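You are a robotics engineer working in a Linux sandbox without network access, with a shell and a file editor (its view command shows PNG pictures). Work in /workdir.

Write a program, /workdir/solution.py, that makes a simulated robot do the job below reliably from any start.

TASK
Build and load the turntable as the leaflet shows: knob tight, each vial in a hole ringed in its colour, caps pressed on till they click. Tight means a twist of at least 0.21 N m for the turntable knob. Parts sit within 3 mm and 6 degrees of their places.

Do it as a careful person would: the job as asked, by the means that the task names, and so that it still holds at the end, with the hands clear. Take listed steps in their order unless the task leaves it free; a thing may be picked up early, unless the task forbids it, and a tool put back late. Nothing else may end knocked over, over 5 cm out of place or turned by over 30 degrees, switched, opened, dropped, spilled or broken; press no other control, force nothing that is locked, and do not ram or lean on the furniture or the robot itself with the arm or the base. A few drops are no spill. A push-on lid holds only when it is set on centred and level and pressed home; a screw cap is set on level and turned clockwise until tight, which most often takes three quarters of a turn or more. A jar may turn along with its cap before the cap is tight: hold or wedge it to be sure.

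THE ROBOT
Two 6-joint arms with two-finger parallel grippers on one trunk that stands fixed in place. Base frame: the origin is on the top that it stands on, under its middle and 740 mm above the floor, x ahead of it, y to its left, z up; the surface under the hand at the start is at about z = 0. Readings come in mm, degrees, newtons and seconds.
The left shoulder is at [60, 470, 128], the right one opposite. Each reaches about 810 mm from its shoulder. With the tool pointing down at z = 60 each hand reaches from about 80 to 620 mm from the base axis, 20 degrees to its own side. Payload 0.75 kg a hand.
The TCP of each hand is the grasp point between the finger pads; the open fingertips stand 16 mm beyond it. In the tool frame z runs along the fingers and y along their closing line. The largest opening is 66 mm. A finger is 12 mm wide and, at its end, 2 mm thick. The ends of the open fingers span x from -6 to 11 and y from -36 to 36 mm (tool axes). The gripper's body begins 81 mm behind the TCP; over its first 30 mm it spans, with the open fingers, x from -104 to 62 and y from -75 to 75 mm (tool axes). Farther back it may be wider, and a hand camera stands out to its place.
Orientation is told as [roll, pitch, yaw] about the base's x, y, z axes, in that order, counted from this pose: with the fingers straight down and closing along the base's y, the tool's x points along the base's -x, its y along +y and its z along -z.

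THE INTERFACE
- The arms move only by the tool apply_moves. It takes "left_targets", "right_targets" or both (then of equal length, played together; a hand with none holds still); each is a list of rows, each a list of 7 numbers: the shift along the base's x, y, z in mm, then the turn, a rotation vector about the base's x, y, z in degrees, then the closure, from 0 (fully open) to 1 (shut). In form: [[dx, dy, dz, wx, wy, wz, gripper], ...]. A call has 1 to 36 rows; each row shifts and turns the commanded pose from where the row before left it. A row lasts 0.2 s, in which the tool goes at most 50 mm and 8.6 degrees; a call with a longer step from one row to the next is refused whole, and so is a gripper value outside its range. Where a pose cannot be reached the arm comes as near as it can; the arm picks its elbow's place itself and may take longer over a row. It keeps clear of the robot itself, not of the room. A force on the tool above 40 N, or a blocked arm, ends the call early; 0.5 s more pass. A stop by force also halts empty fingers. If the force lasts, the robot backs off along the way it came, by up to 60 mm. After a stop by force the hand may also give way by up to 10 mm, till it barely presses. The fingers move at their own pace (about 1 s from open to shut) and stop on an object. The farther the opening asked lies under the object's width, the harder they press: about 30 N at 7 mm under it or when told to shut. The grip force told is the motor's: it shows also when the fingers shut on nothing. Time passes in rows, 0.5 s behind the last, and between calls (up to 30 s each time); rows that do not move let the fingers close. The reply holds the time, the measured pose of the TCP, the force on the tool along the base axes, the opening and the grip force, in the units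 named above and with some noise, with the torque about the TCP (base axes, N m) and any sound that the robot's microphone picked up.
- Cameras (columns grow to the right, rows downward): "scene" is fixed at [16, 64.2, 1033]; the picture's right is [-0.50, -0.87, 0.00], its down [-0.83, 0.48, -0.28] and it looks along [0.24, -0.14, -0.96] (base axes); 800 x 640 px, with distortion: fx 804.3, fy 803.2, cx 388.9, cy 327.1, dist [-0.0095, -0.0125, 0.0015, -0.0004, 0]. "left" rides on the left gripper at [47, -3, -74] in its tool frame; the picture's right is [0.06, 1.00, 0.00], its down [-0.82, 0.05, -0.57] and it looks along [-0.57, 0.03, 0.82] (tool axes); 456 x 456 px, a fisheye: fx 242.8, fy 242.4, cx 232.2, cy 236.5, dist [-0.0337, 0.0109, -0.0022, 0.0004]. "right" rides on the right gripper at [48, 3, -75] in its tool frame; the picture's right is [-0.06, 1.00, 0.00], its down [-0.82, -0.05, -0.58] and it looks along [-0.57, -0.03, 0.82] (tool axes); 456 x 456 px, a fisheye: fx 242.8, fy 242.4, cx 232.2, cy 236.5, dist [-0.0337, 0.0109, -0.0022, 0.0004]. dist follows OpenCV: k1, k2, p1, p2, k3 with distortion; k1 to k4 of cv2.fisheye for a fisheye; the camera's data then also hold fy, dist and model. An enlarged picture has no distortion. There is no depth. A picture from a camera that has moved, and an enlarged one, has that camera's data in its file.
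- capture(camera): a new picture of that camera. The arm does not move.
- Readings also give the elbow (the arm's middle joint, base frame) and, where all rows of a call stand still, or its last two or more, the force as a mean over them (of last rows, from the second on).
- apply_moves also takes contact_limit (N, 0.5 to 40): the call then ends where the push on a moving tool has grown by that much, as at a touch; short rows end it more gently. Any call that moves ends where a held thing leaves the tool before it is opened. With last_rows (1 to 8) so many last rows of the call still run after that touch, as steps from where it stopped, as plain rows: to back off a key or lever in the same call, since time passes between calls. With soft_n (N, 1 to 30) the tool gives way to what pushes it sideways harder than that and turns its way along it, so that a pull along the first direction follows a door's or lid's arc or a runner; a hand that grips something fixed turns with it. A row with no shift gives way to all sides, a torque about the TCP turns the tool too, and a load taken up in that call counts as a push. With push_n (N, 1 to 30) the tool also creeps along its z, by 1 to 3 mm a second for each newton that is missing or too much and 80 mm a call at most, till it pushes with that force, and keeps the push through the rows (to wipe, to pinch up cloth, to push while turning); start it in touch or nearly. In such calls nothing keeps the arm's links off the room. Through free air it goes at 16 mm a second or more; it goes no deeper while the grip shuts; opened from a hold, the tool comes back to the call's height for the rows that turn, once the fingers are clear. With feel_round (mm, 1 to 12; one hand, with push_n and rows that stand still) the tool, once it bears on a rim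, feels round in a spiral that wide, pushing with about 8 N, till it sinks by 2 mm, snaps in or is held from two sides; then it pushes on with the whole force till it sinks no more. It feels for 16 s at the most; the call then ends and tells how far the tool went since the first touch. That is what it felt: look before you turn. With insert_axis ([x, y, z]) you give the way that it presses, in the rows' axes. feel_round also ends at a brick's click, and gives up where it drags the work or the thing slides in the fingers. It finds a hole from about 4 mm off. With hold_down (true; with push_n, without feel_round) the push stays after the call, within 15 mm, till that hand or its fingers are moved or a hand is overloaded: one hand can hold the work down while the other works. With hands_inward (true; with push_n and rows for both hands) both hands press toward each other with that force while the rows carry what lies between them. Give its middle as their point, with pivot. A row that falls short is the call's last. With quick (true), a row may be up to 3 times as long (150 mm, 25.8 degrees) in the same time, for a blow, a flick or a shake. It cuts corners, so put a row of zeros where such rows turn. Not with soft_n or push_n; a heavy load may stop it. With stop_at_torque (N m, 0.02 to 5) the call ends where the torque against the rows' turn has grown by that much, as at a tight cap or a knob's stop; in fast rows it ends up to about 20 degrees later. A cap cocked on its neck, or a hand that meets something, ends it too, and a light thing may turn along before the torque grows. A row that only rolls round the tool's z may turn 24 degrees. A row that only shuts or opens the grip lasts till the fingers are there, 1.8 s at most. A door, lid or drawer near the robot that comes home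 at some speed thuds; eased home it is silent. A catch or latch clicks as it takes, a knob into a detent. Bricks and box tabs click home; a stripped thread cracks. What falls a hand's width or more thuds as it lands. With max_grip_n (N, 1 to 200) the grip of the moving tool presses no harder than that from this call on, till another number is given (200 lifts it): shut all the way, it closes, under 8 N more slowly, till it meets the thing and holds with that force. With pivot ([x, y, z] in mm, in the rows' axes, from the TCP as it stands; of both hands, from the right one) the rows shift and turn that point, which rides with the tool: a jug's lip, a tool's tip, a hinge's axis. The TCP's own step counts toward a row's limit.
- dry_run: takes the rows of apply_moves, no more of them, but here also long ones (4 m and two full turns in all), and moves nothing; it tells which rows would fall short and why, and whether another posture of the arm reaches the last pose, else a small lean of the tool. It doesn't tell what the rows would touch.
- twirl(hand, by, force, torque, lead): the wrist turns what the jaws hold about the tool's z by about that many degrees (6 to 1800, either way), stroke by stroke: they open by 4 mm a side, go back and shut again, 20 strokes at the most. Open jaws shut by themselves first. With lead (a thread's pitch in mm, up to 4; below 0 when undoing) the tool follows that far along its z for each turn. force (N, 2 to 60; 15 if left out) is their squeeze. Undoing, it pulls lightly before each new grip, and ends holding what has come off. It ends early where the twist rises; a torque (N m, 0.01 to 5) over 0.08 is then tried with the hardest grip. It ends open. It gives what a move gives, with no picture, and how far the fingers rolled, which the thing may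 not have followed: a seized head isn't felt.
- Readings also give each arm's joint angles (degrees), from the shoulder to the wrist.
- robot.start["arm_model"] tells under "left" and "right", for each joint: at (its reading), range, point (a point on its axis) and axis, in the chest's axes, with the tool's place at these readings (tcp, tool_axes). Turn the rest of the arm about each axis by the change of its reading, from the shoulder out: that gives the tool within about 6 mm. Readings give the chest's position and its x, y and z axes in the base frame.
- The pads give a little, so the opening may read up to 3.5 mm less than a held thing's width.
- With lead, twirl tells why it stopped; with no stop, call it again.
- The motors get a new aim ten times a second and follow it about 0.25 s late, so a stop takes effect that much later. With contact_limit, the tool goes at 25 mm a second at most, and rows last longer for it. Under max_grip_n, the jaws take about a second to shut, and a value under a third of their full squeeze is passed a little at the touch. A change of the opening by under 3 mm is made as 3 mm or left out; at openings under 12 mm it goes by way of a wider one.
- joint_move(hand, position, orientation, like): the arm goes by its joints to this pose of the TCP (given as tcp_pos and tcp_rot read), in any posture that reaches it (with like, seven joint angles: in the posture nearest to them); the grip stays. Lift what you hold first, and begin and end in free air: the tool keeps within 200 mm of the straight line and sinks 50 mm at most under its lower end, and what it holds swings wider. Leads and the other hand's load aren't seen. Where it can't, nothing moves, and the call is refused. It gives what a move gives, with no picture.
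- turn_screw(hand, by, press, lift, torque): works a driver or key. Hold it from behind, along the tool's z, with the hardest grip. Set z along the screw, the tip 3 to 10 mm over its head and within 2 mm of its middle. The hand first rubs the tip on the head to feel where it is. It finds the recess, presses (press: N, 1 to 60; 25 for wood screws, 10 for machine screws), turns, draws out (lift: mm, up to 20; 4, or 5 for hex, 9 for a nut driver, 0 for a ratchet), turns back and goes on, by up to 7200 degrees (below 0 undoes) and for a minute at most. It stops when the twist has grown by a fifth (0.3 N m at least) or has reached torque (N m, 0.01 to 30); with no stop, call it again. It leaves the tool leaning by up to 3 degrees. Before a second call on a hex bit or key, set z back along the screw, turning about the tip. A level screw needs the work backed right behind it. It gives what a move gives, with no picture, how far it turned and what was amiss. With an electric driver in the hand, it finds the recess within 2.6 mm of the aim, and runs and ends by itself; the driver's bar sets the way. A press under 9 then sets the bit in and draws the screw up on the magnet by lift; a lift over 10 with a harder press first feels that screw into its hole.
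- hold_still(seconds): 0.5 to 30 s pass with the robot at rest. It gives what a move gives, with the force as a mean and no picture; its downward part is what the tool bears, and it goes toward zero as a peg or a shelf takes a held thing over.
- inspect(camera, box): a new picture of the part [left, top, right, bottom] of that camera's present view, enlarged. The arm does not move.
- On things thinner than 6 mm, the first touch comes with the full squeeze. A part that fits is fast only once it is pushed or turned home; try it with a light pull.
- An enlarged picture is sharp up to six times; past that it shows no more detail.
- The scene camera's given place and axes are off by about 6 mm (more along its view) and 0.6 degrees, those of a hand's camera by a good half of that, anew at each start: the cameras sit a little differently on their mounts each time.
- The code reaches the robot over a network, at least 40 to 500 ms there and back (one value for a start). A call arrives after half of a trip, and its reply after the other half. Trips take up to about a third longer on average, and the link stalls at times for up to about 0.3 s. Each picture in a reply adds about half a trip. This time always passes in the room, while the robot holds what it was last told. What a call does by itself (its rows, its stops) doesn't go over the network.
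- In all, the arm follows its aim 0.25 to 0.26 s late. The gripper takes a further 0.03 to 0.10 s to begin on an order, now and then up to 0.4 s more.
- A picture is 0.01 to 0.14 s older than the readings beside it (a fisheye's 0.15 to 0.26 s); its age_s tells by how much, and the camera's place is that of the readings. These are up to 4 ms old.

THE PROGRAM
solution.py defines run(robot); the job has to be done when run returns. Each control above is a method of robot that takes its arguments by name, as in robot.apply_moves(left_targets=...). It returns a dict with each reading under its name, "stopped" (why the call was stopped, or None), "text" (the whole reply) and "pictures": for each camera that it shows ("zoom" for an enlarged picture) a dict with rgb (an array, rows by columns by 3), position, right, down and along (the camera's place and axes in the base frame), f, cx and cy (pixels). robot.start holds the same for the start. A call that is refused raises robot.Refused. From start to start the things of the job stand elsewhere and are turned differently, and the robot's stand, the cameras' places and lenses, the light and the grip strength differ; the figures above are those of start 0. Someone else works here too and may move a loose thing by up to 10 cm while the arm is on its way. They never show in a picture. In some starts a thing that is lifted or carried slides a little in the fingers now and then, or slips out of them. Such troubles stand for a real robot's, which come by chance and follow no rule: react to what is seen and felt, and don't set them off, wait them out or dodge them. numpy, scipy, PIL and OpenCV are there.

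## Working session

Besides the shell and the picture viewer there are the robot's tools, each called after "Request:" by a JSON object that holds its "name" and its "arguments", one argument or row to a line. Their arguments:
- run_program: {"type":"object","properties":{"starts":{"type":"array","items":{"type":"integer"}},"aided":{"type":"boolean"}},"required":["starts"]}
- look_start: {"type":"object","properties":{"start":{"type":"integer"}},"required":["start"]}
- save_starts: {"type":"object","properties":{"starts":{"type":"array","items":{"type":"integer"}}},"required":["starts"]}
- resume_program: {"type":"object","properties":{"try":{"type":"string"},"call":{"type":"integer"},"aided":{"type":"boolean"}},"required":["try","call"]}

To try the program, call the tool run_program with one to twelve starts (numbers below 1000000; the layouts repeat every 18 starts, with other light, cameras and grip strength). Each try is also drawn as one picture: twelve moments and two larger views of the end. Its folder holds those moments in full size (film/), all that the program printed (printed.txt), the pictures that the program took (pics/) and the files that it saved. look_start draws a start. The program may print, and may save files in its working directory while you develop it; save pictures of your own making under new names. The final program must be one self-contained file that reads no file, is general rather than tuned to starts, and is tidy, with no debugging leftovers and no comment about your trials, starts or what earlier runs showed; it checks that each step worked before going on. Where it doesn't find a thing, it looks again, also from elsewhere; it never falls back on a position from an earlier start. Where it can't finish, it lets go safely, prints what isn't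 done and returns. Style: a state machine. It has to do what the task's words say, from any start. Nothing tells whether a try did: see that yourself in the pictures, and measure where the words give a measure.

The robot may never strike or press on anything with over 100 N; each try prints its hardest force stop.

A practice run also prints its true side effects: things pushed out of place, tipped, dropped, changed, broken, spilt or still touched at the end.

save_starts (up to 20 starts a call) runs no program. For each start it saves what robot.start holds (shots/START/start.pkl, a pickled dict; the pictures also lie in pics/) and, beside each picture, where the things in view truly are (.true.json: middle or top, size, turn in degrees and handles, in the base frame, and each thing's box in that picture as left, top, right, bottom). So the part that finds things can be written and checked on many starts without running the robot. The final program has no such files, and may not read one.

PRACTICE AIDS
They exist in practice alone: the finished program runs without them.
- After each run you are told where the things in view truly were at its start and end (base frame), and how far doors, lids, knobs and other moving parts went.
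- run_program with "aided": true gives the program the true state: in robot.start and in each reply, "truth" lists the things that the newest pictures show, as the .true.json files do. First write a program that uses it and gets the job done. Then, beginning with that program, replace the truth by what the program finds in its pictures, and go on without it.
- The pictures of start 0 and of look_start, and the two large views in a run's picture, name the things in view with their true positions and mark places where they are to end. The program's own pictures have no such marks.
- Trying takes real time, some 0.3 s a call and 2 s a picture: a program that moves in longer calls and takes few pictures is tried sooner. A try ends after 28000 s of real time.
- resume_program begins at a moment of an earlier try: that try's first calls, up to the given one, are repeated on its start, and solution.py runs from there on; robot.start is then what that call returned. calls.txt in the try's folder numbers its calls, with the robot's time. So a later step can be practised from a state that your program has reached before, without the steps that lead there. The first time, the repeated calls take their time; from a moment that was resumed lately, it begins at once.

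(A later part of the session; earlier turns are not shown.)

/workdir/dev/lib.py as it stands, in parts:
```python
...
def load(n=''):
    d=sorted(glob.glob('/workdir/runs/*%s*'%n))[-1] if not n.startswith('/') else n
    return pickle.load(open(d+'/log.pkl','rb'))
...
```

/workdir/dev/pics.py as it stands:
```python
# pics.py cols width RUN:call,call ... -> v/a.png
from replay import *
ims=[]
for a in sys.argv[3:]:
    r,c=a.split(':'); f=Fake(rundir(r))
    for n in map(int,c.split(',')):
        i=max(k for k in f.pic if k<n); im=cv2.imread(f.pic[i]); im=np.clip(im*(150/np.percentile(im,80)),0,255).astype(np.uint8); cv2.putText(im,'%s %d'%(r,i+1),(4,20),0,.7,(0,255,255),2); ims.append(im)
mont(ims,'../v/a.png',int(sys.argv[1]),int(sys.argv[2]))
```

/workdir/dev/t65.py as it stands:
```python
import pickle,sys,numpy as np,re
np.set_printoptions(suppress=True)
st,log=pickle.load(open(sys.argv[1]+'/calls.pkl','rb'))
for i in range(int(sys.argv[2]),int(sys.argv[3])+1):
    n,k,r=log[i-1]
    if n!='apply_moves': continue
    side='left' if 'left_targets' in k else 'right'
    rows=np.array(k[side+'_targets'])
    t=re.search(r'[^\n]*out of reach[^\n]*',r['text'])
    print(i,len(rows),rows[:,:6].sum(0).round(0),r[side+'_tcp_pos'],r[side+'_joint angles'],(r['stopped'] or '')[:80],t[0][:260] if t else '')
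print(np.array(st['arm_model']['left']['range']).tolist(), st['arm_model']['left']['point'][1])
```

Request:
{"name": "run_program", "arguments": {
  "starts": [157,158,159,160,161,162,163,164,165,166,167,168]
}}

```text
start 157: the program ran to its end; ended at 1307 s after 655 calls; force stops 0; side effects: none; picture: runs/069_start157/film.png
truly, at the start (base frame, mm): turntable base middle [288.0, -28.0, 35.0], turned -17.0 degrees; brass spacer middle [135.0, -19.0, 8.0], turned 109.0 degrees; brass spacer middle [428.0, -2.0, 8.0], turned -146.0 degrees; brass spacer middle [148.0, -95.0, 8.0], turned -46.0 degrees; hole plate middle [238.0, 296.0, 9.0], turned -118.0 degrees; blue banded vial middle [157.0, -161.0, 23.0], turned -45.0 degrees; orange banded vial middle [194.0, -404.0, 23.0], turned -100.0 degrees; green banded vial middle [443.0, -138.0, 23.0], turned 129.0 degrees; orange banded vial middle [200.0, -360.0, 23.0], turned -140.0 degrees; green banded vial middle [441.0, -216.0, 23.0], turned 76.0 degrees; blue banded vial middle [199.0, -228.0, 23.0], turned -67.0 degrees; turntable knob middle [201.0, 145.0, 8.0], turned -65.0 degrees; snap cap middle [250.0, 106.0, 6.0], turned 98.0 degrees; snap cap middle [404.0, -367.0, 6.0], turned 81.0 degrees; snap cap middle [249.0, -326.0, 6.0], turned -150.0 degrees; snap cap middle [-18.0, -255.0, 6.0], turned -94.0 degrees
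truly, at the end (base frame, mm): turntable base middle [288.0, -28.0, 35.0], turned -18.0 degrees; hole plate middle [288.0, -28.0, 49.0], turned -17.0 degrees; blue banded vial middle [271.0, -87.0, 47.0], turned -63.0 degrees; orange banded vial middle [343.0, 1.0, 47.0], turned 1.0 degrees; green banded vial middle [348.0, -45.0, 47.0], turned 125.0 degrees; orange banded vial middle [317.0, -82.0, 47.0], turned -129.0 degrees; green banded vial middle [306.0, 31.0, 47.0], turned 103.0 degrees; blue banded vial middle [259.0, 26.0, 47.0], turned -40.0 degrees; turntable knob middle [288.0, -28.0, 66.0], turned -87.0 degrees; snap cap middle [271.0, -87.0, 68.0], turned 97.0 degrees; snap cap middle [306.0, 31.0, 67.0], turned 132.0 degrees; snap cap middle [317.0, -82.0, 67.0], turned -123.0 degrees; snap cap middle [259.0, 26.0, 67.0], turned -125.0 degrees; snap cap middle [343.0, 1.0, 68.0], turned 170.0 degrees; snap cap middle [348.0, -45.0, 67.0], turned -11.0 degrees; rubber septum middle [269.0, 470.0, 35.0], turned -90.0 degrees
The turntable is built and loaded.
calls 655 real 670

start 158: the program ran to its end; ended at 1494 s after 685 calls; force stops 0; side effects: none; picture: runs/069_start158/film.png
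truly, at the start (base frame, mm): turntable base middle [281.0, 36.0, 35.0], turned -100.0 degrees; brass spacer middle [114.0, 142.0, 8.0], turned 61.0 degrees; brass spacer middle [218.0, 168.0, 8.0], turned -156.0 degrees; brass spacer middle [406.0, 108.0, 8.0], turned 89.0 degrees; hole plate middle [249.0, 293.0, 9.0], turned 98.0 degrees; blue banded vial middle [321.0, -85.0, 23.0], turned -1.0 degrees; orange banded vial middle [261.0, -232.0, 23.0], turned 169.0 degrees; green banded vial middle [209.0, -191.0, 23.0], turned -105.0 degrees; orange banded vial middle [464.0, -319.0, 23.0], turned -80.0 degrees; green banded vial middle [70.0, -211.0, 23.0], turned -169.0 degrees; blue banded vial middle [108.0, -147.0, 23.0], turned -140.0 degrees; turntable knob middle [131.0, 61.0, 8.0], turned 51.0 degrees; snap cap middle [422.0, 156.0, 6.0], turned -94.0 degrees; snap cap middle [262.0, -189.0, 6.0], turned -167.0 degrees; snap cap middle [284.0, -288.0, 6.0], turned 70.0 degrees; snap cap middle [451.0, -265.0, 6.0], turned -20.0 degrees
truly, at the end (base frame, mm): turntable base middle [282.0, 35.0, 35.0], turned -103.0 degrees; hole plate middle [282.0, 34.0, 49.0], turned -103.0 degrees; blue banded vial middle [221.0, 48.0, 47.0], turned 16.0 degrees; orange banded vial middle [230.0, 1.0, 47.0], turned -174.0 degrees; green banded vial middle [268.0, -27.0, 47.0], turned -103.0 degrees; orange banded vial middle [316.0, -18.0, 47.0], turned -32.0 degrees; green banded vial middle [343.0, 21.0, 47.0], turned 121.0 degrees; blue banded vial middle [335.0, 67.0, 47.0], turned -133.0 degrees; turntable knob middle [282.0, 35.0, 66.0], turned 16.0 degrees; snap cap middle [316.0, -18.0, 67.0], turned -107.0 degrees; snap cap middle [230.0, 1.0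, 67.0], turned -165.0 degrees; snap cap middle [335.0, 67.0, 67.0], turned 85.0 degrees; snap cap middle [343.0, 21.0, 68.0], turned 11.0 degrees; snap cap middle [268.0, -27.0, 67.0], turned -38.0 degrees; snap cap middle [221.0, 48.0, 67.0], turned -144.0 degrees; gas inlet tube middle [321.0, 520.0, 54.0], turned -90.0 degrees
The turntable is built and loaded.
calls 685 real 723

start 159: the program ran to its end; ended at 2679 s after 1412 calls; force stops 39, the hardest at 55 N; side effects: none; picture: runs/069_start159/film.png
truly, at the start (base frame, mm): turntable base middle [316.0, -167.0, 35.0], turned 178.0 degrees; brass spacer middle [50.0, -119.0, 8.0], turned 76.0 degrees; brass spacer middle [137.0, 56.0, 8.0], turned -8.0 degrees; brass spacer middle [112.0, 213.0, 8.0], turned -125.0 degrees; hole plate middle [344.0, 53.0, 9.0], turned -21.0 degrees; blue banded vial middle [466.0, -365.0, 23.0], turned 23.0 degrees; orange banded vial middle [444.0, -461.0, 23.0], turned -14.0 degrees; green banded vial middle [92.0, -283.0, 23.0], turned -111.0 degrees; orange banded vial middle [205.0, -409.0, 23.0], turned -105.0 degrees; green banded vial middle [158.0, -51.0, 23.0], turned -24.0 degrees; blue banded vial middle [219.0, -479.0, 23.0], turned 43.0 degrees; turntable knob middle [174.0, -149.0, 8.0], turned -135.0 degrees; snap cap middle [182.0, 42.0, 6.0], turned -95.0 degrees; snap cap middle [129.0, -229.0, 6.0], turned 114.0 degrees; snap cap middle [265.0, -409.0, 6.0], turned 3.0 degrees; snap cap middle [515.0, -369.0, 6.0], turned -75.0 degrees
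truly, at the end (base frame, mm): turntable base middle [290.0, -104.0, 35.0], turned 170.0 degrees; brass spacer middle [324.0, -99.0, 32.0], turned 176.0 degrees; hole plate middle [289.0, -104.0, 57.0], turned 151.0 degrees; blue banded vial middle [320.0, -50.0, 47.0], turned 64.0 degrees; orange banded vial middle [230.0, -120.0, 47.0], turned 59.0 degrees; green banded vial middle [259.0, -158.0, 47.0], turned -164.0 degrees; orange banded vial middle [273.0, -44.0, 47.0], turned -61.0 degrees; green banded vial middle [236.0, -73.0, 47.0], turned -64.0 degrees; blue banded vial middle [306.0, -164.0, 47.0], turned 104.0 degrees; turntable knob middle [290.0, -105.0, 74.0], turned 79.0 degrees; snap cap middle [320.0, -50.0, 67.0], turned -106.0 degrees; snap cap middle [289.0, -7.0, 6.0], turned 147.0 degrees; snap cap middle [273.0, -44.0, 68.0], turned 57.0 degrees; snap cap middle [240.0, -53.0, 59.0], turned -120.0 degrees; snap cap middle [280.0, 12.0, 6.0], turned -86.0 degrees; snap cap middle [322.0, -49.0, 79.0], turned 165.0 degrees
check_cap: the cap in hole 1 is not in its place
check_cap: the cap in hole 1 is not in its place
check_cap: the cap in hole 1 is not in its place
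check_cap: the cap in hole 1 is not in its place
check_cap: the cap in hole 1 is not in its place
check_cap: the cap in hole 1 is not in its place
check_cap: the cap in hole 1 is not in its place
check_cap: the cap does not click
check_cap: the cap in hole 2 is not in its place
check_cap: the cap in hole 2 is not in its place
check_cap: the cap in hole 2 is not in its place
check_cap: the cap in hole 2 is not in its place
check_cap: the cap in hole 2 is not in its place
check_cap: the cap in hole 2 is not in its place
check_cap: the cap in hole 2 is not in its place
check_cap: the cap in hole 2 is not in its place
check_cap: the cap in hole 2 is not in its place
relay: no part for the cap in hole 2 is to be had
relay: no part for the cap in hole 3 is to be had
relay: no part for the cap in hole 3 is to be had
relay: no part for the cap in hole 4 is to be had
relay: no part for the cap in hole 4 is to be had
relay: no part for the cap in hole 5 is to be had
relay: no part for the cap in hole 5 is to be had
relay: no part for the cap in hole 6 is to be had
relay: no part for the cap in hole 6 is to be had
Not done: cap in hole 1, cap in hole 2, cap in hole 3, cap in hole 4, cap in hole 5, cap in hole 6
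calls 1412 real 1643

start 160: the program ran to its end; ended at 1348 s after 665 calls; force stops 0; side effects: none; picture: runs/069_start160/film.png
truly, at the start (base frame, mm): turntable base middle [305.0, -109.0, 35.0], turned -90.0 degrees; brass spacer middle [414.0, -154.0, 8.0], turned -25.0 degrees; brass spacer middle [79.0, 109.0, 8.0], turned 109.0 degrees; brass spacer middle [453.0, 37.0, 8.0], turned -113.0 degrees; hole plate middle [357.0, 221.0, 9.0], turned -52.0 degrees; blue banded vial middle [479.0, -455.0, 23.0], turned 178.0 degrees; orange banded vial middle [494.0, -242.0, 23.0], turned -138.0 degrees; green banded vial middle [566.0, -344.0, 23.0], turned -73.0 degrees; orange banded vial middle [181.0, -171.0, 23.0], turned 111.0 degrees; green banded vial middle [316.0, -283.0, 23.0], turned 142.0 degrees; blue banded vial middle [499.0, 15.0, 23.0], turned 22.0 degrees; turntable knob middle [177.0, 76.0, 8.0], turned 141.0 degrees; snap cap middle [406.0, -442.0, 6.0], turned 119.0 degrees; snap cap middle [210.0, -292.0, 6.0], turned -145.0 degrees; snap cap middle [486.0, -71.0, 6.0], turned -122.0 degrees; snap cap middle [100.0, -149.0, 6.0], turned 176.0 degrees
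truly, at the end (base frame, mm): turntable base middle [305.0, -109.0, 35.0], turned -92.0 degrees; hole plate middle [304.0, -108.0, 49.0], turned -92.0 degrees; blue banded vial middle [350.0, -65.0, 47.0], turned -108.0 degrees; orange banded vial middle [347.0, -153.0, 47.0], turned -123.0 degrees; green banded vial middle [366.0, -110.0, 47.0], turned -59.0 degrees; orange banded vial middle [259.0, -151.0, 47.0], turned 124.0 degrees; green banded vial middle [303.0, -169.0, 47.0], turned -177.0 degrees; blue banded vial middle [242.0, -107.0, 47.0], turned -8.0 degrees; turntable knob middle [305.0, -109.0, 66.0], turned 109.0 degrees; snap cap middle [350.0, -65.0, 67.0], turned 175.0 degrees; snap cap middle [259.0, -150.0, 68.0], turned -134.0 degrees; snap cap middle [303.0, -169.0, 67.0], turned -123.0 degrees; snap cap middle [242.0, -107.0, 67.0], turned 160.0 degrees; snap cap middle [366.0, -110.0, 67.0], turned -82.0 degrees; snap cap middle [347.0, -153.0, 67.0], turned -3.0 degrees; black indicator electrode middle [371.0, 460.0, 56.0], turned -90.0 degrees
fetch: the cap is not where it was
The turntable is built and loaded.
calls 665 real 704

start 161: the program ran to its end; ended at 820 s after 393 calls; force stops 0; side effects: none; picture: runs/069_start161/film.png
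truly, at the start (base frame, mm): turntable base middle [334.0, -140.0, 35.0], turned -80.0 degrees; brass spacer middle [145.0, -58.0, 8.0], turned 158.0 degrees; brass spacer middle [479.0, -48.0, 8.0], turned -24.0 degrees; brass spacer middle [184.0, -4.0, 8.0], turned -116.0 degrees; hole plate middle [305.0, 121.0, 9.0], turned -89.0 degrees; blue banded vial middle [302.0, -531.0, 23.0], turned -178.0 degrees; orange banded vial middle [261.0, -281.0, 23.0], turned -23.0 degrees; green banded vial middle [327.0, -358.0, 23.0], turned 78.0 degrees; orange banded vial middle [188.0, -265.0, 23.0], turned 63.0 degrees; green banded vial middle [189.0, -169.0, 23.0], turned -29.0 degrees; blue banded vial middle [189.0, -457.0, 23.0], turned -135.0 degrees; turntable knob middle [202.0, -81.0, 8.0], turned -143.0 degrees; snap cap middle [577.0, -397.0, 6.0], turned 115.0 degrees; snap cap middle [538.0, -483.0, 6.0], turned 77.0 degrees; snap cap middle [280.0, -406.0, 6.0], turned 81.0 degrees; snap cap middle [463.0, -480.0, 6.0], turned -122.0 degrees
truly, at the end (base frame, mm): turntable base middle [212.0, 2.0, 35.0], turned 154.0 degrees; brass spacer middle [197.0, -29.0, 32.0], turned 53.0 degrees; hole plate middle [212.0, 2.0, 49.0], turned 154.0 degrees; blue banded vial middle [302.0, -531.0, 23.0], turned -178.0 degrees; orange banded vial middle [261.0, -281.0, 23.0], turned -23.0 degrees; green banded vial middle [327.0, -358.0, 23.0], turned 78.0 degrees; orange banded vial middle [188.0, -265.0, 23.0], turned 63.0 degrees; green banded vial middle [184.0, -188.0, 23.0], turned -28.0 degrees; blue banded vial middle [189.0, -457.0, 23.0], turned -135.0 degrees; turntable knob middle [212.0, 2.0, 69.0], turned -75.0 degrees; snap cap middle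 [577.0, -397.0, 6.0], turned 115.0 degrees; snap cap middle [538.0, -483.0, 6.0], turned 77.0 degrees; snap cap middle [280.0, -406.0, 6.0], turned 81.0 degrees; snap cap middle [463.0, -480.0, 6.0], turned -122.0 degrees; snap cap middle [154.0, -365.0, 6.0], turned -79.0 degrees; snap cap middle [77.0, -287.0, 6.0], turned -101.0 degrees
put_aside: something is in the way of the knob
put_aside: something is in the way of the knob
fetch: the knob is not where it was
relay: no part for the knob is to be had
Not done: knob, vial in hole 1, vial in hole 2, vial in hole 3, vial in hole 4, vial in hole 5, vial in hole 6, cap in hole 1, cap in hole 2, cap in hole 3, cap in hole 4, cap in hole 5, cap in hole 6
calls 393 real 443

start 162: the program ran to its end; ended at 1429 s after 676 calls; force stops 0; side effects: none; picture: runs/069_start162/film.png
truly, at the start (base frame, mm): turntable base middle [352.0, -14.0, 35.0], turned -102.0 degrees; brass spacer middle [212.0, 227.0, 8.0], turned -121.0 degrees; brass spacer middle [219.0, 154.0, 8.0], turned -11.0 degrees; brass spacer middle [89.0, -3.0, 8.0], turned -9.0 degrees; hole plate middle [357.0, 211.0, 9.0], turned 168.0 degrees; blue banded vial middle [481.0, -348.0, 23.0], turned -125.0 degrees; orange banded vial middle [186.0, -111.0, 23.0], turned -65.0 degrees; green banded vial middle [99.0, -313.0, 23.0], turned 150.0 degrees; orange banded vial middle [187.0, -183.0, 23.0], turned 112.0 degrees; green banded vial middle [255.0, -219.0, 23.0], turned 102.0 degrees; blue banded vial middle [203.0, -375.0, 23.0], turned 137.0 degrees; turntable knob middle [211.0, 77.0, 8.0], turned 159.0 degrees; snap cap middle [224.0, -268.0, 6.0], turned -34.0 degrees; snap cap middle [143.0, -297.0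, 6.0], turned -138.0 degrees; snap cap middle [322.0, -450.0, 6.0], turned -2.0 degrees; snap cap middle [63.0, -65.0, 6.0], turned -33.0 degrees
truly, at the end (base frame, mm): turntable base middle [352.0, -14.0, 35.0], turned -103.0 degrees; hole plate middle [352.0, -14.0, 49.0], turned -103.0 degrees; blue banded vial middle [292.0, 0.0, 47.0], turned -75.0 degrees; orange banded vial middle [299.0, -47.0, 47.0], turned -77.0 degrees; green banded vial middle [412.0, -27.0, 47.0], turned 30.0 degrees; orange banded vial middle [384.0, -66.0, 47.0], turned 91.0 degrees; green banded vial middle [338.0, -73.0, 47.0], turned 104.0 degrees; blue banded vial middle [405.0, 20.0, 47.0], turned 78.0 degrees; turntable knob middle [352.0, -14.0, 66.0], turned 125.0 degrees; snap cap middle [299.0, -47.0, 67.0], turned -16.0 degrees; snap cap middle [384.0, -66.0, 68.0], turned -151.0 degrees; snap cap middle [405.0, 20.0, 67.0], turned 22.0 degrees; snap cap middle [338.0, -73.0, 67.0], turned -76.0 degrees; snap cap middle [292.0, 0.0, 67.0], turned -141.0 degrees; snap cap middle [412.0, -27.0, 67.0], turned 42.0 degrees; gas inlet tube middle [321.0, 420.0, 54.0], turned -90.0 degrees
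The turntable is built and loaded.
calls 676 real 714

start 163: the program ran to its end; ended at 1245 s after 684 calls; force stops 0; side effects: none; picture: runs/069_start163/film.png
truly, at the start (base frame, mm): turntable base middle [347.0, -35.0, 35.0], turned -91.0 degrees; brass spacer middle [338.0, 389.0, 8.0], turned 104.0 degrees; brass spacer middle [149.0, 102.0, 8.0], turned -97.0 degrees; brass spacer middle [87.0, 181.0, 8.0], turned -164.0 degrees; hole plate middle [406.0, 209.0, 9.0], turned -94.0 degrees; blue banded vial middle [395.0, 89.0, 23.0], turned -93.0 degrees; orange banded vial middle [164.0, -362.0, 23.0], turned -56.0 degrees; green banded vial middle [474.0, -109.0, 23.0], turned 95.0 degrees; orange banded vial middle [102.0, -71.0, 23.0], turned -141.0 degrees; green banded vial middle [190.0, -128.0, 23.0], turned 161.0 degrees; blue banded vial middle [281.0, -187.0, 23.0], turned 153.0 degrees; turntable knob middle [247.0, 176.0, 8.0], turned -122.0 degrees; snap cap middle [493.0, -215.0, 6.0], turned 155.0 degrees; snap cap middle [462.0, -50.0, 6.0], turned -152.0 degrees; snap cap middle [315.0, -260.0, 6.0], turned 60.0 degrees; snap cap middle [170.0, -68.0, 6.0], turned -163.0 degrees
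truly, at the end (base frame, mm): turntable base middle [347.0, -35.0, 35.0], turned -91.0 degrees; hole plate middle [347.0, -35.0, 49.0], turned -91.0 degrees; blue banded vial middle [286.0, -35.0, 47.0], turned -107.0 degrees; orange banded vial middle [390.0, -80.0, 47.0], turned -58.0 degrees; green banded vial middle [346.0, -97.0, 47.0], turned 109.0 degrees; orange banded vial middle [303.0, -78.0, 47.0], turned -171.0 degrees; green banded vial middle [409.0, -37.0, 47.0], turned 114.0 degrees; blue banded vial middle [392.0, 9.0, 47.0], turned 120.0 degrees; turntable knob middle [347.0, -35.0, 66.0], turned -173.0 degrees; snap cap middle [390.0, -80.0, 67.0], turned -169.0 degrees; snap cap middle [303.0, -78.0, 68.0], turned -77.0 degrees; snap cap middle [346.0, -97.0, 67.0], turned 74.0 degrees; snap cap middle [286.0, -35.0, 67.0], turned -180.0 degrees; snap cap middle [392.0, 9.0, 67.0], turned -158.0 degrees; snap cap middle [409.0, -37.0, 67.0], turned -46.0 degrees; rubber septum middle [319.0, 470.0, 35.0], turned -90.0 degrees
fetch: the plate is not where it was
The turntable is built and loaded.
calls 684 real 668

start 164: the program ran to its end; ended at 1464 s after 670 calls; force stops 0; side effects: none; picture: runs/069_start164/film.png
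truly, at the start (base frame, mm): turntable base middle [328.0, -25.0, 35.0], turned -4.0 degrees; brass spacer middle [232.0, -155.0, 8.0], turned -70.0 degrees; brass spacer middle [166.0, 45.0, 8.0], turned 168.0 degrees; brass spacer middle [178.0, 270.0, 8.0], turned 179.0 degrees; hole plate middle [337.0, 268.0, 9.0], turned -29.0 degrees; blue banded vial middle [162.0, -86.0, 23.0], turned -87.0 degrees; orange banded vial middle [316.0, -174.0, 23.0], turned -176.0 degrees; green banded vial middle [315.0, -344.0, 23.0], turned 90.0 degrees; orange banded vial middle [162.0, -374.0, 23.0], turned -179.0 degrees; green banded vial middle [631.0, -226.0, 23.0], turned -54.0 degrees; blue banded vial middle [173.0, -231.0, 23.0], turned 45.0 degrees; turntable knob middle [104.0, 134.0, 8.0], turned -85.0 degrees; snap cap middle [194.0, -34.0, 6.0], turned -3.0 degrees; snap cap middle [315.0, -302.0, 6.0], turned -5.0 degrees; snap cap middle [424.0, -143.0, 6.0], turned -19.0 degrees; snap cap middle [113.0, -229.0, 6.0], turned -59.0 degrees
truly, at the end (base frame, mm): turntable base middle [328.0, -27.0, 35.0], turned -6.0 degrees; hole plate middle [328.0, -27.0, 49.0], turned -5.0 degrees; blue banded vial middle [323.0, -89.0, 47.0], turned -112.0 degrees; orange banded vial middle [367.0, -74.0, 47.0], turned -170.0 degrees; green banded vial middle [334.0, 36.0, 47.0], turned 129.0 degrees; orange banded vial middle [376.0, 14.0, 47.0], turned -64.0 degrees; green banded vial middle [390.0, -32.0, 47.0], turned -25.0 degrees; blue banded vial middle [288.0, 21.0, 47.0], turned 40.0 degrees; turntable knob middle [328.0, -27.0, 66.0], turned -113.0 degrees; snap cap middle [323.0, -89.0, 67.0], turned -22.0 degrees; snap cap middle [376.0, 14.0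, 67.0], turned 23.0 degrees; snap cap middle [367.0, -74.0, 67.0], turned -40.0 degrees; snap cap middle [334.0, 36.0, 67.0], turned -80.0 degrees; snap cap middle [288.0, 21.0, 67.0], turned -4.0 degrees; snap cap middle [390.0, -32.0, 67.0], turned -2.0 degrees; rubber septum middle [319.0, 470.0, 35.0], turned -90.0 degrees
The turntable is built and loaded.
calls 670 real 720

start 165: the program ran to its end; ended at 1273 s after 679 calls; force stops 0; side effects: none; picture: runs/069_start165/film.png
truly, at the start (base frame, mm): turntable base middle [281.0, -23.0, 35.0], turned -88.0 degrees; brass spacer middle [222.0, 181.0, 8.0], turned -58.0 degrees; brass spacer middle [-13.0, 128.0, 8.0], turned 43.0 degrees; brass spacer middle [269.0, 98.0, 8.0], turned 136.0 degrees; hole plate middle [352.0, 225.0, 9.0], turned 7.0 degrees; blue banded vial middle [233.0, -186.0, 23.0], turned 134.0 degrees; orange banded vial middle [154.0, 149.0, 23.0], turned -12.0 degrees; green banded vial middle [93.0, -155.0, 23.0], turned -8.0 degrees; orange banded vial middle [366.0, -326.0, 23.0], turned 25.0 degrees; green banded vial middle [418.0, -90.0, 23.0], turned -116.0 degrees; blue banded vial middle [142.0, -138.0, 23.0], turned 133.0 degrees; turntable knob middle [95.0, 284.0, 8.0], turned 117.0 degrees; snap cap middle [544.0, -183.0, 6.0], turned 23.0 degrees; snap cap middle [416.0, 14.0, 6.0], turned -167.0 degrees; snap cap middle [312.0, -321.0, 6.0], turned 160.0 degrees; snap cap middle [50.0, -104.0, 6.0], turned 61.0 degrees
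truly, at the end (base frame, mm): turntable base middle [281.0, -23.0, 35.0], turned -88.0 degrees; hole plate middle [281.0, -24.0, 49.0], turned -88.0 degrees; blue banded vial middle [323.0, 21.0, 47.0], turned 137.0 degrees; orange banded vial middle [238.0, -68.0, 47.0], turned 6.0 degrees; green banded vial middle [342.0, -23.0, 47.0], turned -51.0 degrees; orange banded vial middle [326.0, -66.0, 47.0], turned 56.0 degrees; green banded vial middle [283.0, -85.0, 47.0], turned -101.0 degrees; blue banded vial middle [218.0, -26.0, 47.0], turned 120.0 degrees; turntable knob middle [281.0, -23.0, 66.0], turned 110.0 degrees; snap cap middle [325.0, -67.0, 68.0], turned 145.0 degrees; snap cap middle [283.0, -85.0, 68.0], turned -149.0 degrees; snap cap middle [342.0, -23.0, 67.0], turned -169.0 degrees; snap cap middle [238.0, -68.0, 67.0], turned 50.0 degrees; snap cap middle [218.0, -26.0, 68.0], turned -148.0 degrees; snap cap middle [323.0, 21.0, 67.0], turned -94.0 degrees; rubber septum middle [269.0, 520.0, 35.0], turned -90.0 degrees
place: the left arm did not arrive (stopped in row 8 (left hand): the held thing left the tool; the commanded pose is now the measured one)
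The turntable is built and loaded.
calls 679 real 690

start 166: the program ran to its end; ended at 1382 s after 728 calls; force stops 0; side effects: none; picture: runs/069_start166/film.png
truly, at the start (base frame, mm): turntable base middle [330.0, -90.0, 35.0], turned -79.0 degrees; brass spacer middle [78.0, -45.0, 8.0], turned 17.0 degrees; brass spacer middle [135.0, -212.0, 8.0], turned 44.0 degrees; brass spacer middle [93.0, 71.0, 8.0], turned -23.0 degrees; hole plate middle [374.0, 106.0, 9.0], turned -89.0 degrees; blue banded vial middle [474.0, -95.0, 23.0], turned 58.0 degrees; orange banded vial middle [589.0, -287.0, 23.0], turned 160.0 degrees; green banded vial middle [291.0, -231.0, 23.0], turned -145.0 degrees; orange banded vial middle [539.0, -276.0, 23.0], turned 164.0 degrees; green banded vial middle [130.0, -110.0, 23.0], turned -5.0 degrees; blue banded vial middle [318.0, -305.0, 23.0], turned 87.0 degrees; turntable knob middle [217.0, 228.0, 8.0], turned -29.0 degrees; snap cap middle [476.0, -49.0, 6.0], turned 106.0 degrees; snap cap middle [276.0, -475.0, 6.0], turned 153.0 degrees; snap cap middle [175.0, -263.0, 6.0], turned -133.0 degrees; snap cap middle [131.0, -306.0, 6.0], turned -155.0 degrees
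truly, at the end (base frame, mm): turntable base middle [330.0, -90.0, 35.0], turned -79.0 degrees; hole plate middle [331.0, -89.0, 49.0], turned -79.0 degrees; blue banded vial middle [269.0, -101.0, 47.0], turned 70.0 degrees; orange banded vial middle [381.0, -125.0, 47.0], turned -84.0 degrees; green banded vial middle [342.0, -151.0, 47.0], turned -104.0 degrees; orange banded vial middle [295.0, -140.0, 47.0], turned 150.0 degrees; green banded vial middle [392.0, -78.0, 47.0], turned -40.0 degrees; blue banded vial middle [366.0, -38.0, 47.0], turned 101.0 degrees; turntable knob middle [330.0, -90.0, 66.0], turned -53.0 degrees; snap cap middle [295.0, -140.0, 67.0], turned 127.0 degrees; snap cap middle [366.0, -38.0, 67.0], turned -124.0 degrees; snap cap middle [269.0, -101.0, 67.0], turned -138.0 degrees; snap cap middle [381.0, -125.0, 68.0], turned -174.0 degrees; snap cap middle [392.0, -78.0, 68.0], turned 102.0 degrees; snap cap middle [342.0, -151.0, 67.0], turned 128.0 degrees; gas inlet tube middle [371.0, 420.0, 54.0], turned -90.0 degrees
check_cap: the cap in hole 6 is not in its place
check_cap: the cap in hole 6 is not in its place
check_cap: the vial in hole 6 leans
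The turntable is built and loaded.
calls 728 real 720

start 167: the program ran to its end; ended at 1252 s after 666 calls; force stops 0; side effects: none; picture: runs/069_start167/film.png
truly, at the start (base frame, mm): turntable base middle [343.0, -62.0, 35.0], turned 7.0 degrees; brass spacer middle [206.0, 338.0, 8.0], turned 145.0 degrees; brass spacer middle [454.0, 77.0, 8.0], turned 65.0 degrees; brass spacer middle [254.0, 252.0, 8.0], turned -116.0 degrees; hole plate middle [397.0, 245.0, 9.0], turned -172.0 degrees; blue banded vial middle [355.0, -395.0, 23.0], turned -44.0 degrees; orange banded vial middle [575.0, -161.0, 23.0], turned -58.0 degrees; green banded vial middle [535.0, -206.0, 23.0], turned -58.0 degrees; orange banded vial middle [224.0, -338.0, 23.0], turned -97.0 degrees; green banded vial middle [490.0, -154.0, 23.0], turned -125.0 degrees; blue banded vial middle [269.0, -186.0, 23.0], turned -139.0 degrees; turntable knob middle [192.0, 55.0, 8.0], turned 127.0 degrees; snap cap middle [591.0, -238.0, 6.0], turned 84.0 degrees; snap cap middle [463.0, -24.0, 6.0], turned 77.0 degrees; snap cap middle [146.0, -228.0, 6.0], turned 27.0 degrees; snap cap middle [185.0, -46.0, 6.0], turned -29.0 degrees
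truly, at the end (base frame, mm): turntable base middle [345.0, -64.0, 35.0], turned 3.0 degrees; hole plate middle [345.0, -63.0, 49.0], turned 3.0 degrees; blue banded vial middle [299.0, -22.0, 47.0], turned 25.0 degrees; orange banded vial middle [392.0, -105.0, 47.0], turned -132.0 degrees; green banded vial middle [342.0, -1.0, 47.0], turned -11.0 degrees; orange banded vial middle [387.0, -17.0, 47.0], turned -65.0 degrees; green banded vial middle [407.0, -60.0, 47.0], turned -121.0 degrees; blue banded vial middle [349.0, -125.0, 47.0], turned -136.0 degrees; turntable knob middle [345.0, -64.0, 66.0], turned 79.0 degrees; snap cap middle [299.0, -22.0, 68.0], turned 133.0 degrees; snap cap middle [349.0, -125.0, 67.0], turned 7.0 degrees; snap cap middle [342.0, -1.0, 68.0], turned 15.0 degrees; snap cap middle [392.0, -105.0, 67.0], turned -57.0 degrees; snap cap middle [387.0, -17.0, 67.0], turned -3.0 degrees; snap cap middle [407.0, -60.0, 67.0], turned 113.0 degrees; rubber septum middle [319.0, 470.0, 35.0], turned -90.0 degrees
fetch: the spacer slipped out of the fingers
The turntable is built and loaded.
calls 666 real 662

start 168: the program ran to its end; ended at 1157 s after 651 calls; force stops 0; side effects: none; picture: runs/069_start168/film.png
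truly, at the start (base frame, mm): turntable base middle [206.0, -60.0, 35.0], turned -81.0 degrees; brass spacer middle [-34.0, 148.0, 8.0], turned 101.0 degrees; brass spacer middle [55.0, 68.0, 8.0], turned 159.0 degrees; brass spacer middle [159.0, 70.0, 8.0], turned 104.0 degrees; hole plate middle [287.0, 191.0, 9.0], turned -90.0 degrees; blue banded vial middle [347.0, -113.0, 23.0], turned -148.0 degrees; orange banded vial middle [192.0, -286.0, 23.0], turned 94.0 degrees; green banded vial middle [418.0, -348.0, 23.0], turned 89.0 degrees; orange banded vial middle [147.0, -308.0, 23.0], turned -5.0 degrees; green banded vial middle [132.0, -362.0, 23.0], turned 36.0 degrees; blue banded vial middle [469.0, -244.0, 23.0], turned 10.0 degrees; turntable knob middle [276.0, 365.0, 8.0], turned 143.0 degrees; snap cap middle [106.0, 117.0, 6.0], turned -23.0 degrees; snap cap middle [332.0, -417.0, 6.0], turned -34.0 degrees; snap cap middle [-17.0, -149.0, 6.0], turned -35.0 degrees; snap cap middle [73.0, -172.0, 6.0], turned -1.0 degrees
truly, at the end (base frame, mm): turntable base middle [241.0, -97.0, 35.0], turned -82.0 degrees; hole plate middle [241.0, -96.0, 49.0], turned -82.0 degrees; blue banded vial middle [180.0, -104.0, 47.0], turned -65.0 degrees; orange banded vial middle [204.0, -145.0, 47.0], turned 118.0 degrees; green banded vial middle [250.0, -157.0, 47.0], turned 142.0 degrees; orange banded vial middle [291.0, -134.0, 47.0], turned -11.0 degrees; green banded vial middle [303.0, -87.0, 47.0], turned 5.0 degrees; blue banded vial middle [279.0, -46.0, 47.0], turned -27.0 degrees; turntable knob middle [241.0, -97.0, 66.0], turned 84.0 degrees; snap cap middle [303.0, -87.0, 68.0], turned -42.0 degrees; snap cap middle [291.0, -134.0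, 67.0], turned 5.0 degrees; snap cap middle [279.0, -46.0, 67.0], turned -10.0 degrees; snap cap middle [204.0, -145.0, 67.0], turned -21.0 degrees; snap cap middle [250.0, -157.0, 68.0], turned 47.0 degrees; snap cap middle [180.0, -105.0, 68.0], turned 180.0 degrees; gas inlet tube middle [271.0, 470.0, 54.0], turned -90.0 degrees
fetch: the cap is not where it was
The turntable is built and loaded.
calls 651 real 668
```

```bash
cd /workdir; grep -v "examine\|settle\|align" runs/069_start161/dbg.txt | sed -n '/== knob/,$p' | cut -c1-140 | head -42
```

```text
[166] == knob right 0.0 0.0 [201.5 -78.5  -0.0]
[173] gripped 29.4 33.1
[176] turntable [-0.9  0.8  0.4] [0.3 0.2 0.1] 0.94 171
[179] hold [-0.6  0.3  2.1] [-0.6  0.9 -0.0] 0.87 69
[179] turntable [ 0.2 -0.0  0.1] [-0.1  0.1  0.0] 0.95 177
[183] entry [0.0 0.4 8.4]  [0.1 0.0 2.1]
[184] bear 4 [0.0 0.4 8.4]  [0.2 0.0 4.8] 
[186] stroke 0.02 29.4 [ 0.5  1.9 25.8] 
[190] turntable [-1.0 -1.0  0.0] [ 0.4 -0.6  0.0] 0.87 196
[191] in place [-0.5  0.5  7.1] 0.79 80 0.77
[195] stroke 0.08 30.5 [-0.9  1.8 28.1] 
[199] turntable [-0.4  0.3 -0.0] [ 0.1 -0.1  0.5] 0.87 198
[200] in place [-0.4  0.4  6.0] 0.76 80 0.67
[203] stroke 0.02 30.5 [-1.4  0.9 28.2] 
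[207] turntable [-0.2 -0.2  0.1] [ 0.0 -0.0 -0.1] 0.87 197
[208] in place [-0.5  0.5  5.2] 0.78 80 0.76
[211] stroke 0.0 29.4 [-1.7  0.9 27.8] 
[215] turntable [ 0.2 -0.4 -0.2] [-0.0 -0.0 -0.2] 0.9 197
[216] in place [-0.4  0.5  4.1] 0.76 80 0.71
[221] stroke 0.06 30.8 [-0.7  8.4 23.8] 
[225] turntable [-0.2 -0.9  0.5] [ 0.1 -0.0 -2.1] 0.24 194
[226] in place [-1.1  5.7  5.2] 0.92 76 5.81
[226] state lift_knob
[230] state put_aside
[233] hold [ 0.9  0.5 -0.8] [ 0.1 -1.8  0.0] 0.82 71
[234] touch [ 4.8  3.8 56.3] [ 0.9  0.9 -1.6]
[235] touch [ 4.8  3.7 56.2] [-0.4 -1.3 -2.8]
[236] stood [ 4.8  1.7 60.4] 1.63
[236] TROUBLE something is in the way of the knob   
[236] state recover
[237] state put_aside
[240] hold [-2.3  0.2  2.5] [ 0.3  4.2 -0.0] 0.83 70
[241] touch [-3.5  2.5 59.7] [-0.3  0.4 -4.5]
[242] stood [-3.6  0.0 63.6] 0.91
[242] TROUBLE something is in the way of the knob   
[242] state recover
[243] state put_aside
[246] hold [-0.6 -0.0  0.1] [ 0.3  4.1 -0.0] 0.83 70
[247] touch [ 6.7  1.5 60.0] [-0.3 -0.1 -1.9]
[248] stood [ 5.9 -2.2 64.2] 0.79
[250] == knob right 0.0 0.0 [210.9   2.8   0.0]
[252] turntable [ 0.0  0.0 -0.2] [-0.3  0.4 -0.0] 0.0 238
```

```bash
cd /workdir; grep -v "examine\|settle\|align" runs/069_start159/dbg.txt | sed -n '/== hole plate/,$p' | cut -c1-140 | head -56
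```

```text
[151] == hole plate right 10.0 1.45 [344.1  54.2   0.0]
[154] turntable [-0.6 -0.1  0.2] [ 0.1 -0.2 -0.2] 0.96 135
[156] locate plate [-0.4  0.6  1.4] 0.95 237
[161] gripped 28.4 32.8
[164] hold [-0.0 -0.0  0.1] [ 0.1 -0.1 -0.1] 0.97 167
[164] under 2 2 0 74
[166] hold [-0.0  0.0 -0.0] [ 0.0  0.0 -0.0] 0.98 168
[175] entry [-0.7  2.2 29.5]  [-1.8 -2.5  7.1]
[176] bear 7 [-0.3  1.0 24.8]  [0.5 1.2 1.0] 
[177] bear 8 [1.0 0.9 0.4]  [ 3.9 -4.4  6.7] 
[179] == knob right 0.0 0.06 [ 174.2 -147.7   -0.0]
[186] gripped 29.2 33.6
[189] turntable [ 2.1  3.3 -0.8] [-0.0  0.0  2.2] 0.08 153
[191] turntable [ 0.6  0.5 -0.4] [-0.0  0.0  2.1] 0.04 224
[191] search turntable [ 290.4 -104.0   47.5]
[193] turntable [ 0.1 -0.2  8.0] [-0.0 -0.0  0.0] 0.92 216
[195] turntable [-0.0  0.2  0.3] [-0.0  0.0  0.0] 0.95 160
[198] hold [-0.9  0.3  1.2] [0.2 0.9 0.0] 0.84 69
[198] turntable [-0.2  0.1  0.3] [-0.0 -0.0  0.0] 0.96 160
[201] entry [-1.0  0.6  7.0]  [-0.7 -1.0  0.3]
[202] bear 4 [-0.4  0.8  0.9]  [-0.2  0.5  3.0] 
[204] stroke -0.01 29.6 [-0.2  0.4 20.6] stopped in row 7: the torque grew by the amount asked
[207] turntable [ 0.0 -0.4  0.1] [ 0.1 -0.0 -2.9] 0.98 174
[208] in place [0.6 0.7 0.6] 0.8 80 0.95
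[213] stroke 0.06 29.6 [-0.9 -1.0 25.8] 
[217] turntable [-0.2  0.3  0.0] [ 0.1 -0.1 -0.0] 0.94 174
[218] in place [-1.0 -2.9  3.7] 0.89 80 6.52
[218] state lift_knob
[221] state put_aside
[224] hold [0.4 0.8 0.0] [-1.0 -0.7 -0.0] 0.53 73
[226] stood [0.7 0.9 2.3] 0.37
[228] == knob right 0.0 0.06 [ 355.7 -219.1    0.0]
[236] gripped 29.2 33.5
[239] turntable [-0.0 -0.5 -0.3] [-0.1  0.1  0.0] 0.96 156
[242] hold [-0.9  0.2  0.7] [-0.1  1.2  0.0] 0.81 69
[242] turntable [0.2 0.0 0.2] [-0.0 -0.1 -0.0] 0.97 159
[247] entry [0.0 0.2 9.5]  [ 0.1 -0.5  1.3]
[248] bear 4 [-0.0  0.7  0.9]  [-0.9 -0.2  2.5] 
[250] stroke 0.02 29.6 [ 0.6  0.0 21.3] stopped in row 4: the torque grew by the amount asked
[253] turntable [ 0.4 -0.0  0.1] [ 0.1  0.0 -1.4] 0.9 194
[254] in place [0.3 0.7 1.0] 0.9 80 0.76
[259] stroke 0.04 29.6 [-0.2  0.6 22.1] stopped in row 10: the torque grew by the amount asked
[260] twist 0.02   [-0.4  0.6 22.2] 29.6
[261] twist 0.01   [-0.5  0.4 22.2] 29.6
[262] twist 0.02   [-0.6  0.4 22.2] 29.6
[263] twist 0.01   [-0.6  0.4 22.2] 29.6
[264] twist 0.02   [-0.3  0.7 21.9] 29.6
[265] twist 0.02   [-0.5  0.6 21.9] 29.6
[266] twist 0.01   [-0.4  0.4 21.9] 29.6
[267] twist 0.03   [-0.4  0.4 21.9] 29.6
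[268] twist 0.04   [-0.4  0.4 21.9] 29.6
[269] twist 0.04   [-0.3  0.7 21.8] 29.6
[273] turntable [-0.2  0.1  0.1] [ 0.0 -0.1 -2.5] 0.98 172
[274] in place [ 0.0 -0.2  0.7] 0.86 80 0.19
[279] stroke 0.03 30.4 [ 0.7 -0.1 23.2] stopped in row 4: the torque grew by the amount asked
[280] twist 0.03   [ 0.8 -0.2 23.1] 30.4
```

```bash
cd /workdir/dev; python3 pics.py 3 400 069_start159:154,164,166,181,189,191; cd ..; python3 dev/t65.py runs/069_start159 167 181 | cut -c1-150 | head -14
```

```text
167 6 [-1.  2.  3.  2. -2.  0.] [297.7, -103.9, 95.9] [56.0, 24.4, 0.0, 81.7, 2.2, 82.6, 27.3]  
168 6 [-3. -0.  0. -0.  1. -0.] [295.1, -103.3, 95.8] [56.1, 24.3, 0.0, 81.9, 2.7, 82.6, 27.4]  
169 6 [ 3. -0. -0. -0. -1.  0.] [295.7, -104.1, 95.9] [56.1, 24.3, 0.0, 81.9, 2.3, 82.6, 27.4]  
170 6 [ 0.  0. -0.  0. -0. -0.] [295.7, -104.2, 96.2] [56.1, 24.2, 0.0, 82.0, 2.3, 82.6, 27.4]  
171 6 [ 0.  1. -0.  0. -0. -0.] [296.8, -103.1, 95.5] [56.2, 24.2, 0.0, 82.1, 2.2, 81.9, 27.4]  
172 6 [-2. -1.  0. -0.  1. -0.] [294.8, -105.3, 95.9] [56.2, 24.2, 0.0, 82.1, 2.3, 82.7, 27.4]  
173 6 [ 3.  2. -0.  1. -1.  0.] [297.5, -102.4, 95.8] [56.2, 24.1, 0.0, 82.2, 2.2, 81.6, 27.4]  
174 6 [-3. -2.  0. -0.  1. -0.] [295.9, -103.8, 96.1] [56.2, 24.1, 0.0, 82.2, 2.3, 82.2, 27.4]  
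175 10 [ -1.  -1. -20.  -2.   1.  -0.] [293.8, -104.8, 89.8] [56.2, 25.0, 0.0, 82.1, 2.6, 82.7, 27.4]  
176 18 [0. 0. 0. 0. 0. 0.] [295.0, -104.4, 85.1] [56.1, 25.7, 0.0, 82.0, 2.6, 82.4, 27.4]  
177 4 [0. 0. 0. 0. 0. 0.] [294.7, -103.2, 60.8] [56.4, 26.8, 0.0, 84.9, 2.2, 77.5, 25.8]  
178 1 [0. 0. 0. 0. 0. 0.] [294.5, -103.0, 60.8] [56.4, 26.9, 0.0, 84.8, 2.3, 77.5, 25.7]  
179 10 [ 1.  1. 60.  1. -1. -0.] [278.7, -95.3, 102.1] [58.7, 24.1, 0.0, 81.1, 2.2, 84.3, 26.4]  
180 11 [-104.  -56.  -53.    5.   -7.   12.] [176.2, -149.1, 66.0] [71.0, 4.9, 0.0, 116.5, -1.9, 58.6, 27.7]  
```

View /workdir/v/a.png

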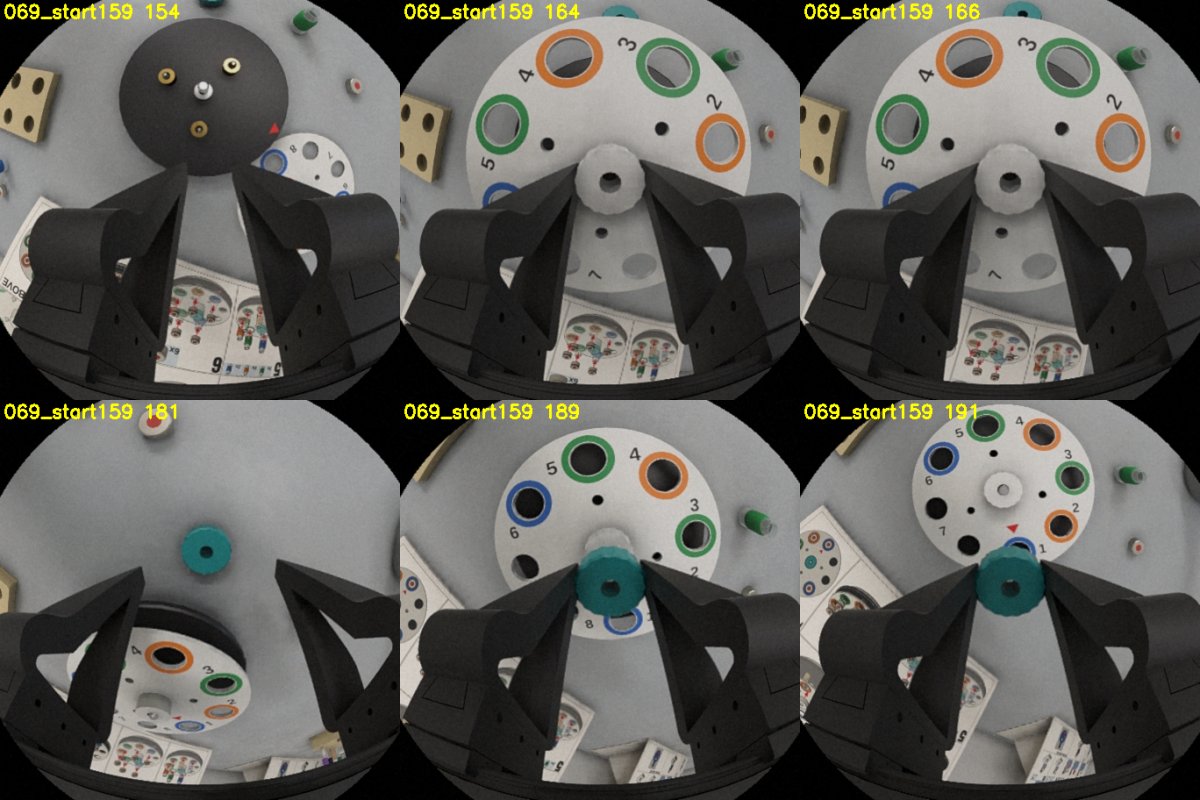

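```bash
cd /workdir; python3 - <<'E'
import pickle,numpy as np,glob,re
s,log=pickle.load(open('runs/069_start159/calls.pkl','rb'))
for i in (175,176,177,178):
    n,k,r=log[i]; print(i+1,{a:b for a,b in k.items() if 'targets' not in a}); 
    t=r['text']; print('   ',' | '.join(l for l in t.split('\n') if not l.startswith(('left','chest','right_joint','right_elbow','t:')))[:760])
print(np.round(log[178][1]['right_targets'],1)[:7])
# all feel_round calls: how did they end, and how far did the next rise stray?
import collections
C=collections.defaultdict(list)
for d in sorted(glob.glob('runs/05[6-9]_*')+glob.glob('runs/06*')):
    try: s,log=pickle.load(open(d+'/calls.pkl','rb'))
    except: continue
    for i,(n,k,r) in enumerate(log[:-3]):
        if k.get('feel_round') and isinstance(r,dict):
            side='left' if 'left_targets' in k else 'right'
            nx=[j for j in range(i+1,i+3) if log[j][0]=='apply_moves' and side+'_targets' in log[j][1] and np.sum(log[j][1][side+'_targets'],0)[2]>5]
            if nx:
                j=nx[0]; e=np.array(log[j][2][side+'_tcp_pos'])-log[j-1][2][side+'_tcp_pos']-np.sum(log[j][1][side+'_targets'],0)[:3]
                C[re.sub(r'[\d.]+','#',str(r['stopped']))[:70]].append(round(float(np.hypot(*e[:2])),1))
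for a,b in C.items(): print(a,len(b),sorted(b)[::-1][:14])
E
```

```text
176 {'push_n': 7, 'insert_axis': [-0.0, -0.0, -1.0]}
    right_tcp_pos: [295.0, -104.4, 85.1] | right_tcp_rot: [-2.5, 10.0, 27.9] | right_contact_force: [0.5, 1.2, 1.0] | right_mean force: [-1.07, -1.79, 6.3] | right_wrist_torque: [-0.02, 0.03, -0.02] | right_finger_gap: 28.4 | right_grasp_force: 33.1 | right joints allow a turn about the tool's z of: [140.0, -200.0]
177 {'push_n': 8, 'insert_axis': [-0.0, -0.0, -1.0], 'feel_round': 3}
    right_tcp_pos: [294.7, -103.2, 60.8] | right_tcp_rot: [-2.2, 9.2, 29.8] | right_contact_force: [3.9, -4.4, 6.7] | right_mean force: [0.06, -0.55, 7.56] | right_wrist_torque: [-0.06, 0.17, 0.02] | right_finger_gap: 28.4 | right_grasp_force: 32.6 | right joints allow a turn about the tool's z of: [150.0, -200.0] | the right tool went since the first touch: [-0.6, 0.8, 0.0]
178 {}
    right_tcp_pos: [294.5, -103.0, 60.8] | right_tcp_rot: [-2.1, 9.2, 29.7] | right_contact_force: [0.2, -0.2, 0.3] | right_mean force: [-0.46, -0.71, -0.01] | right_wrist_torque: [0.04, -0.05, -0.04] | right_finger_gap: 39.2 | right_grasp_force: 0.0 | right joints allow a turn about the tool's z of: [150.0, -190.0]
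179 {}
    right_tcp_pos: [278.7, -95.3, 102.1] | right_tcp_rot: [-2.3, 9.4, 31.7] | right_contact_force: [1.0, 0.3, -2.3] | right_mean force: [0.24, 0.0, -2.08] | right_wrist_torque: [0.05, -0.04, 0.01] | right_finger_gap: 39.2 | right_grasp_force: 0.0 | right joints allow a turn about the tool's z of: [140.0, -200.0]
[[ 1.1  1.1 14.8  0.7 -0.6 -0.1  0.4]
 [ 0.8  0.6 14.9  0.7 -0.6 -0.1  0.4]
 [-0.1 -0.2  7.5 -0.  -0.  -0.   0.4]
 [-0.2 -0.3  7.5 -0.  -0.  -0.   0.4]
 [-0.1 -0.2  7.5 -0.  -0.  -0.   0.4]
 [-0.2 -0.3  7.5 -0.  -0.  -0.   0.4]
 [ 0.   0.   0.   0.   0.   0.   0.4]]
None 46 [42.4, 37.6, 31.5, 30.5, 25.9, 25.1, 24.6, 22.1, 20.8, 19.7, 18.9, 18.5, 17.3, 16.1]
stopped in row # (right hand): it sank and bears again, or is held fro 87 [4.0, 4.0, 3.9, 3.4, 2.9, 2.7, 2.6, 2.4, 2.3, 2.3, 2.2, 2.1, 2.0, 1.7]
stopped in row # (left hand): it sank and bears again, or is held from 25 [4.7, 4.0, 1.8, 1.7, 1.6, 1.5, 1.5, 1.4, 1.3, 1.2, 1.1, 1.0, 1.0, 0.9]
```

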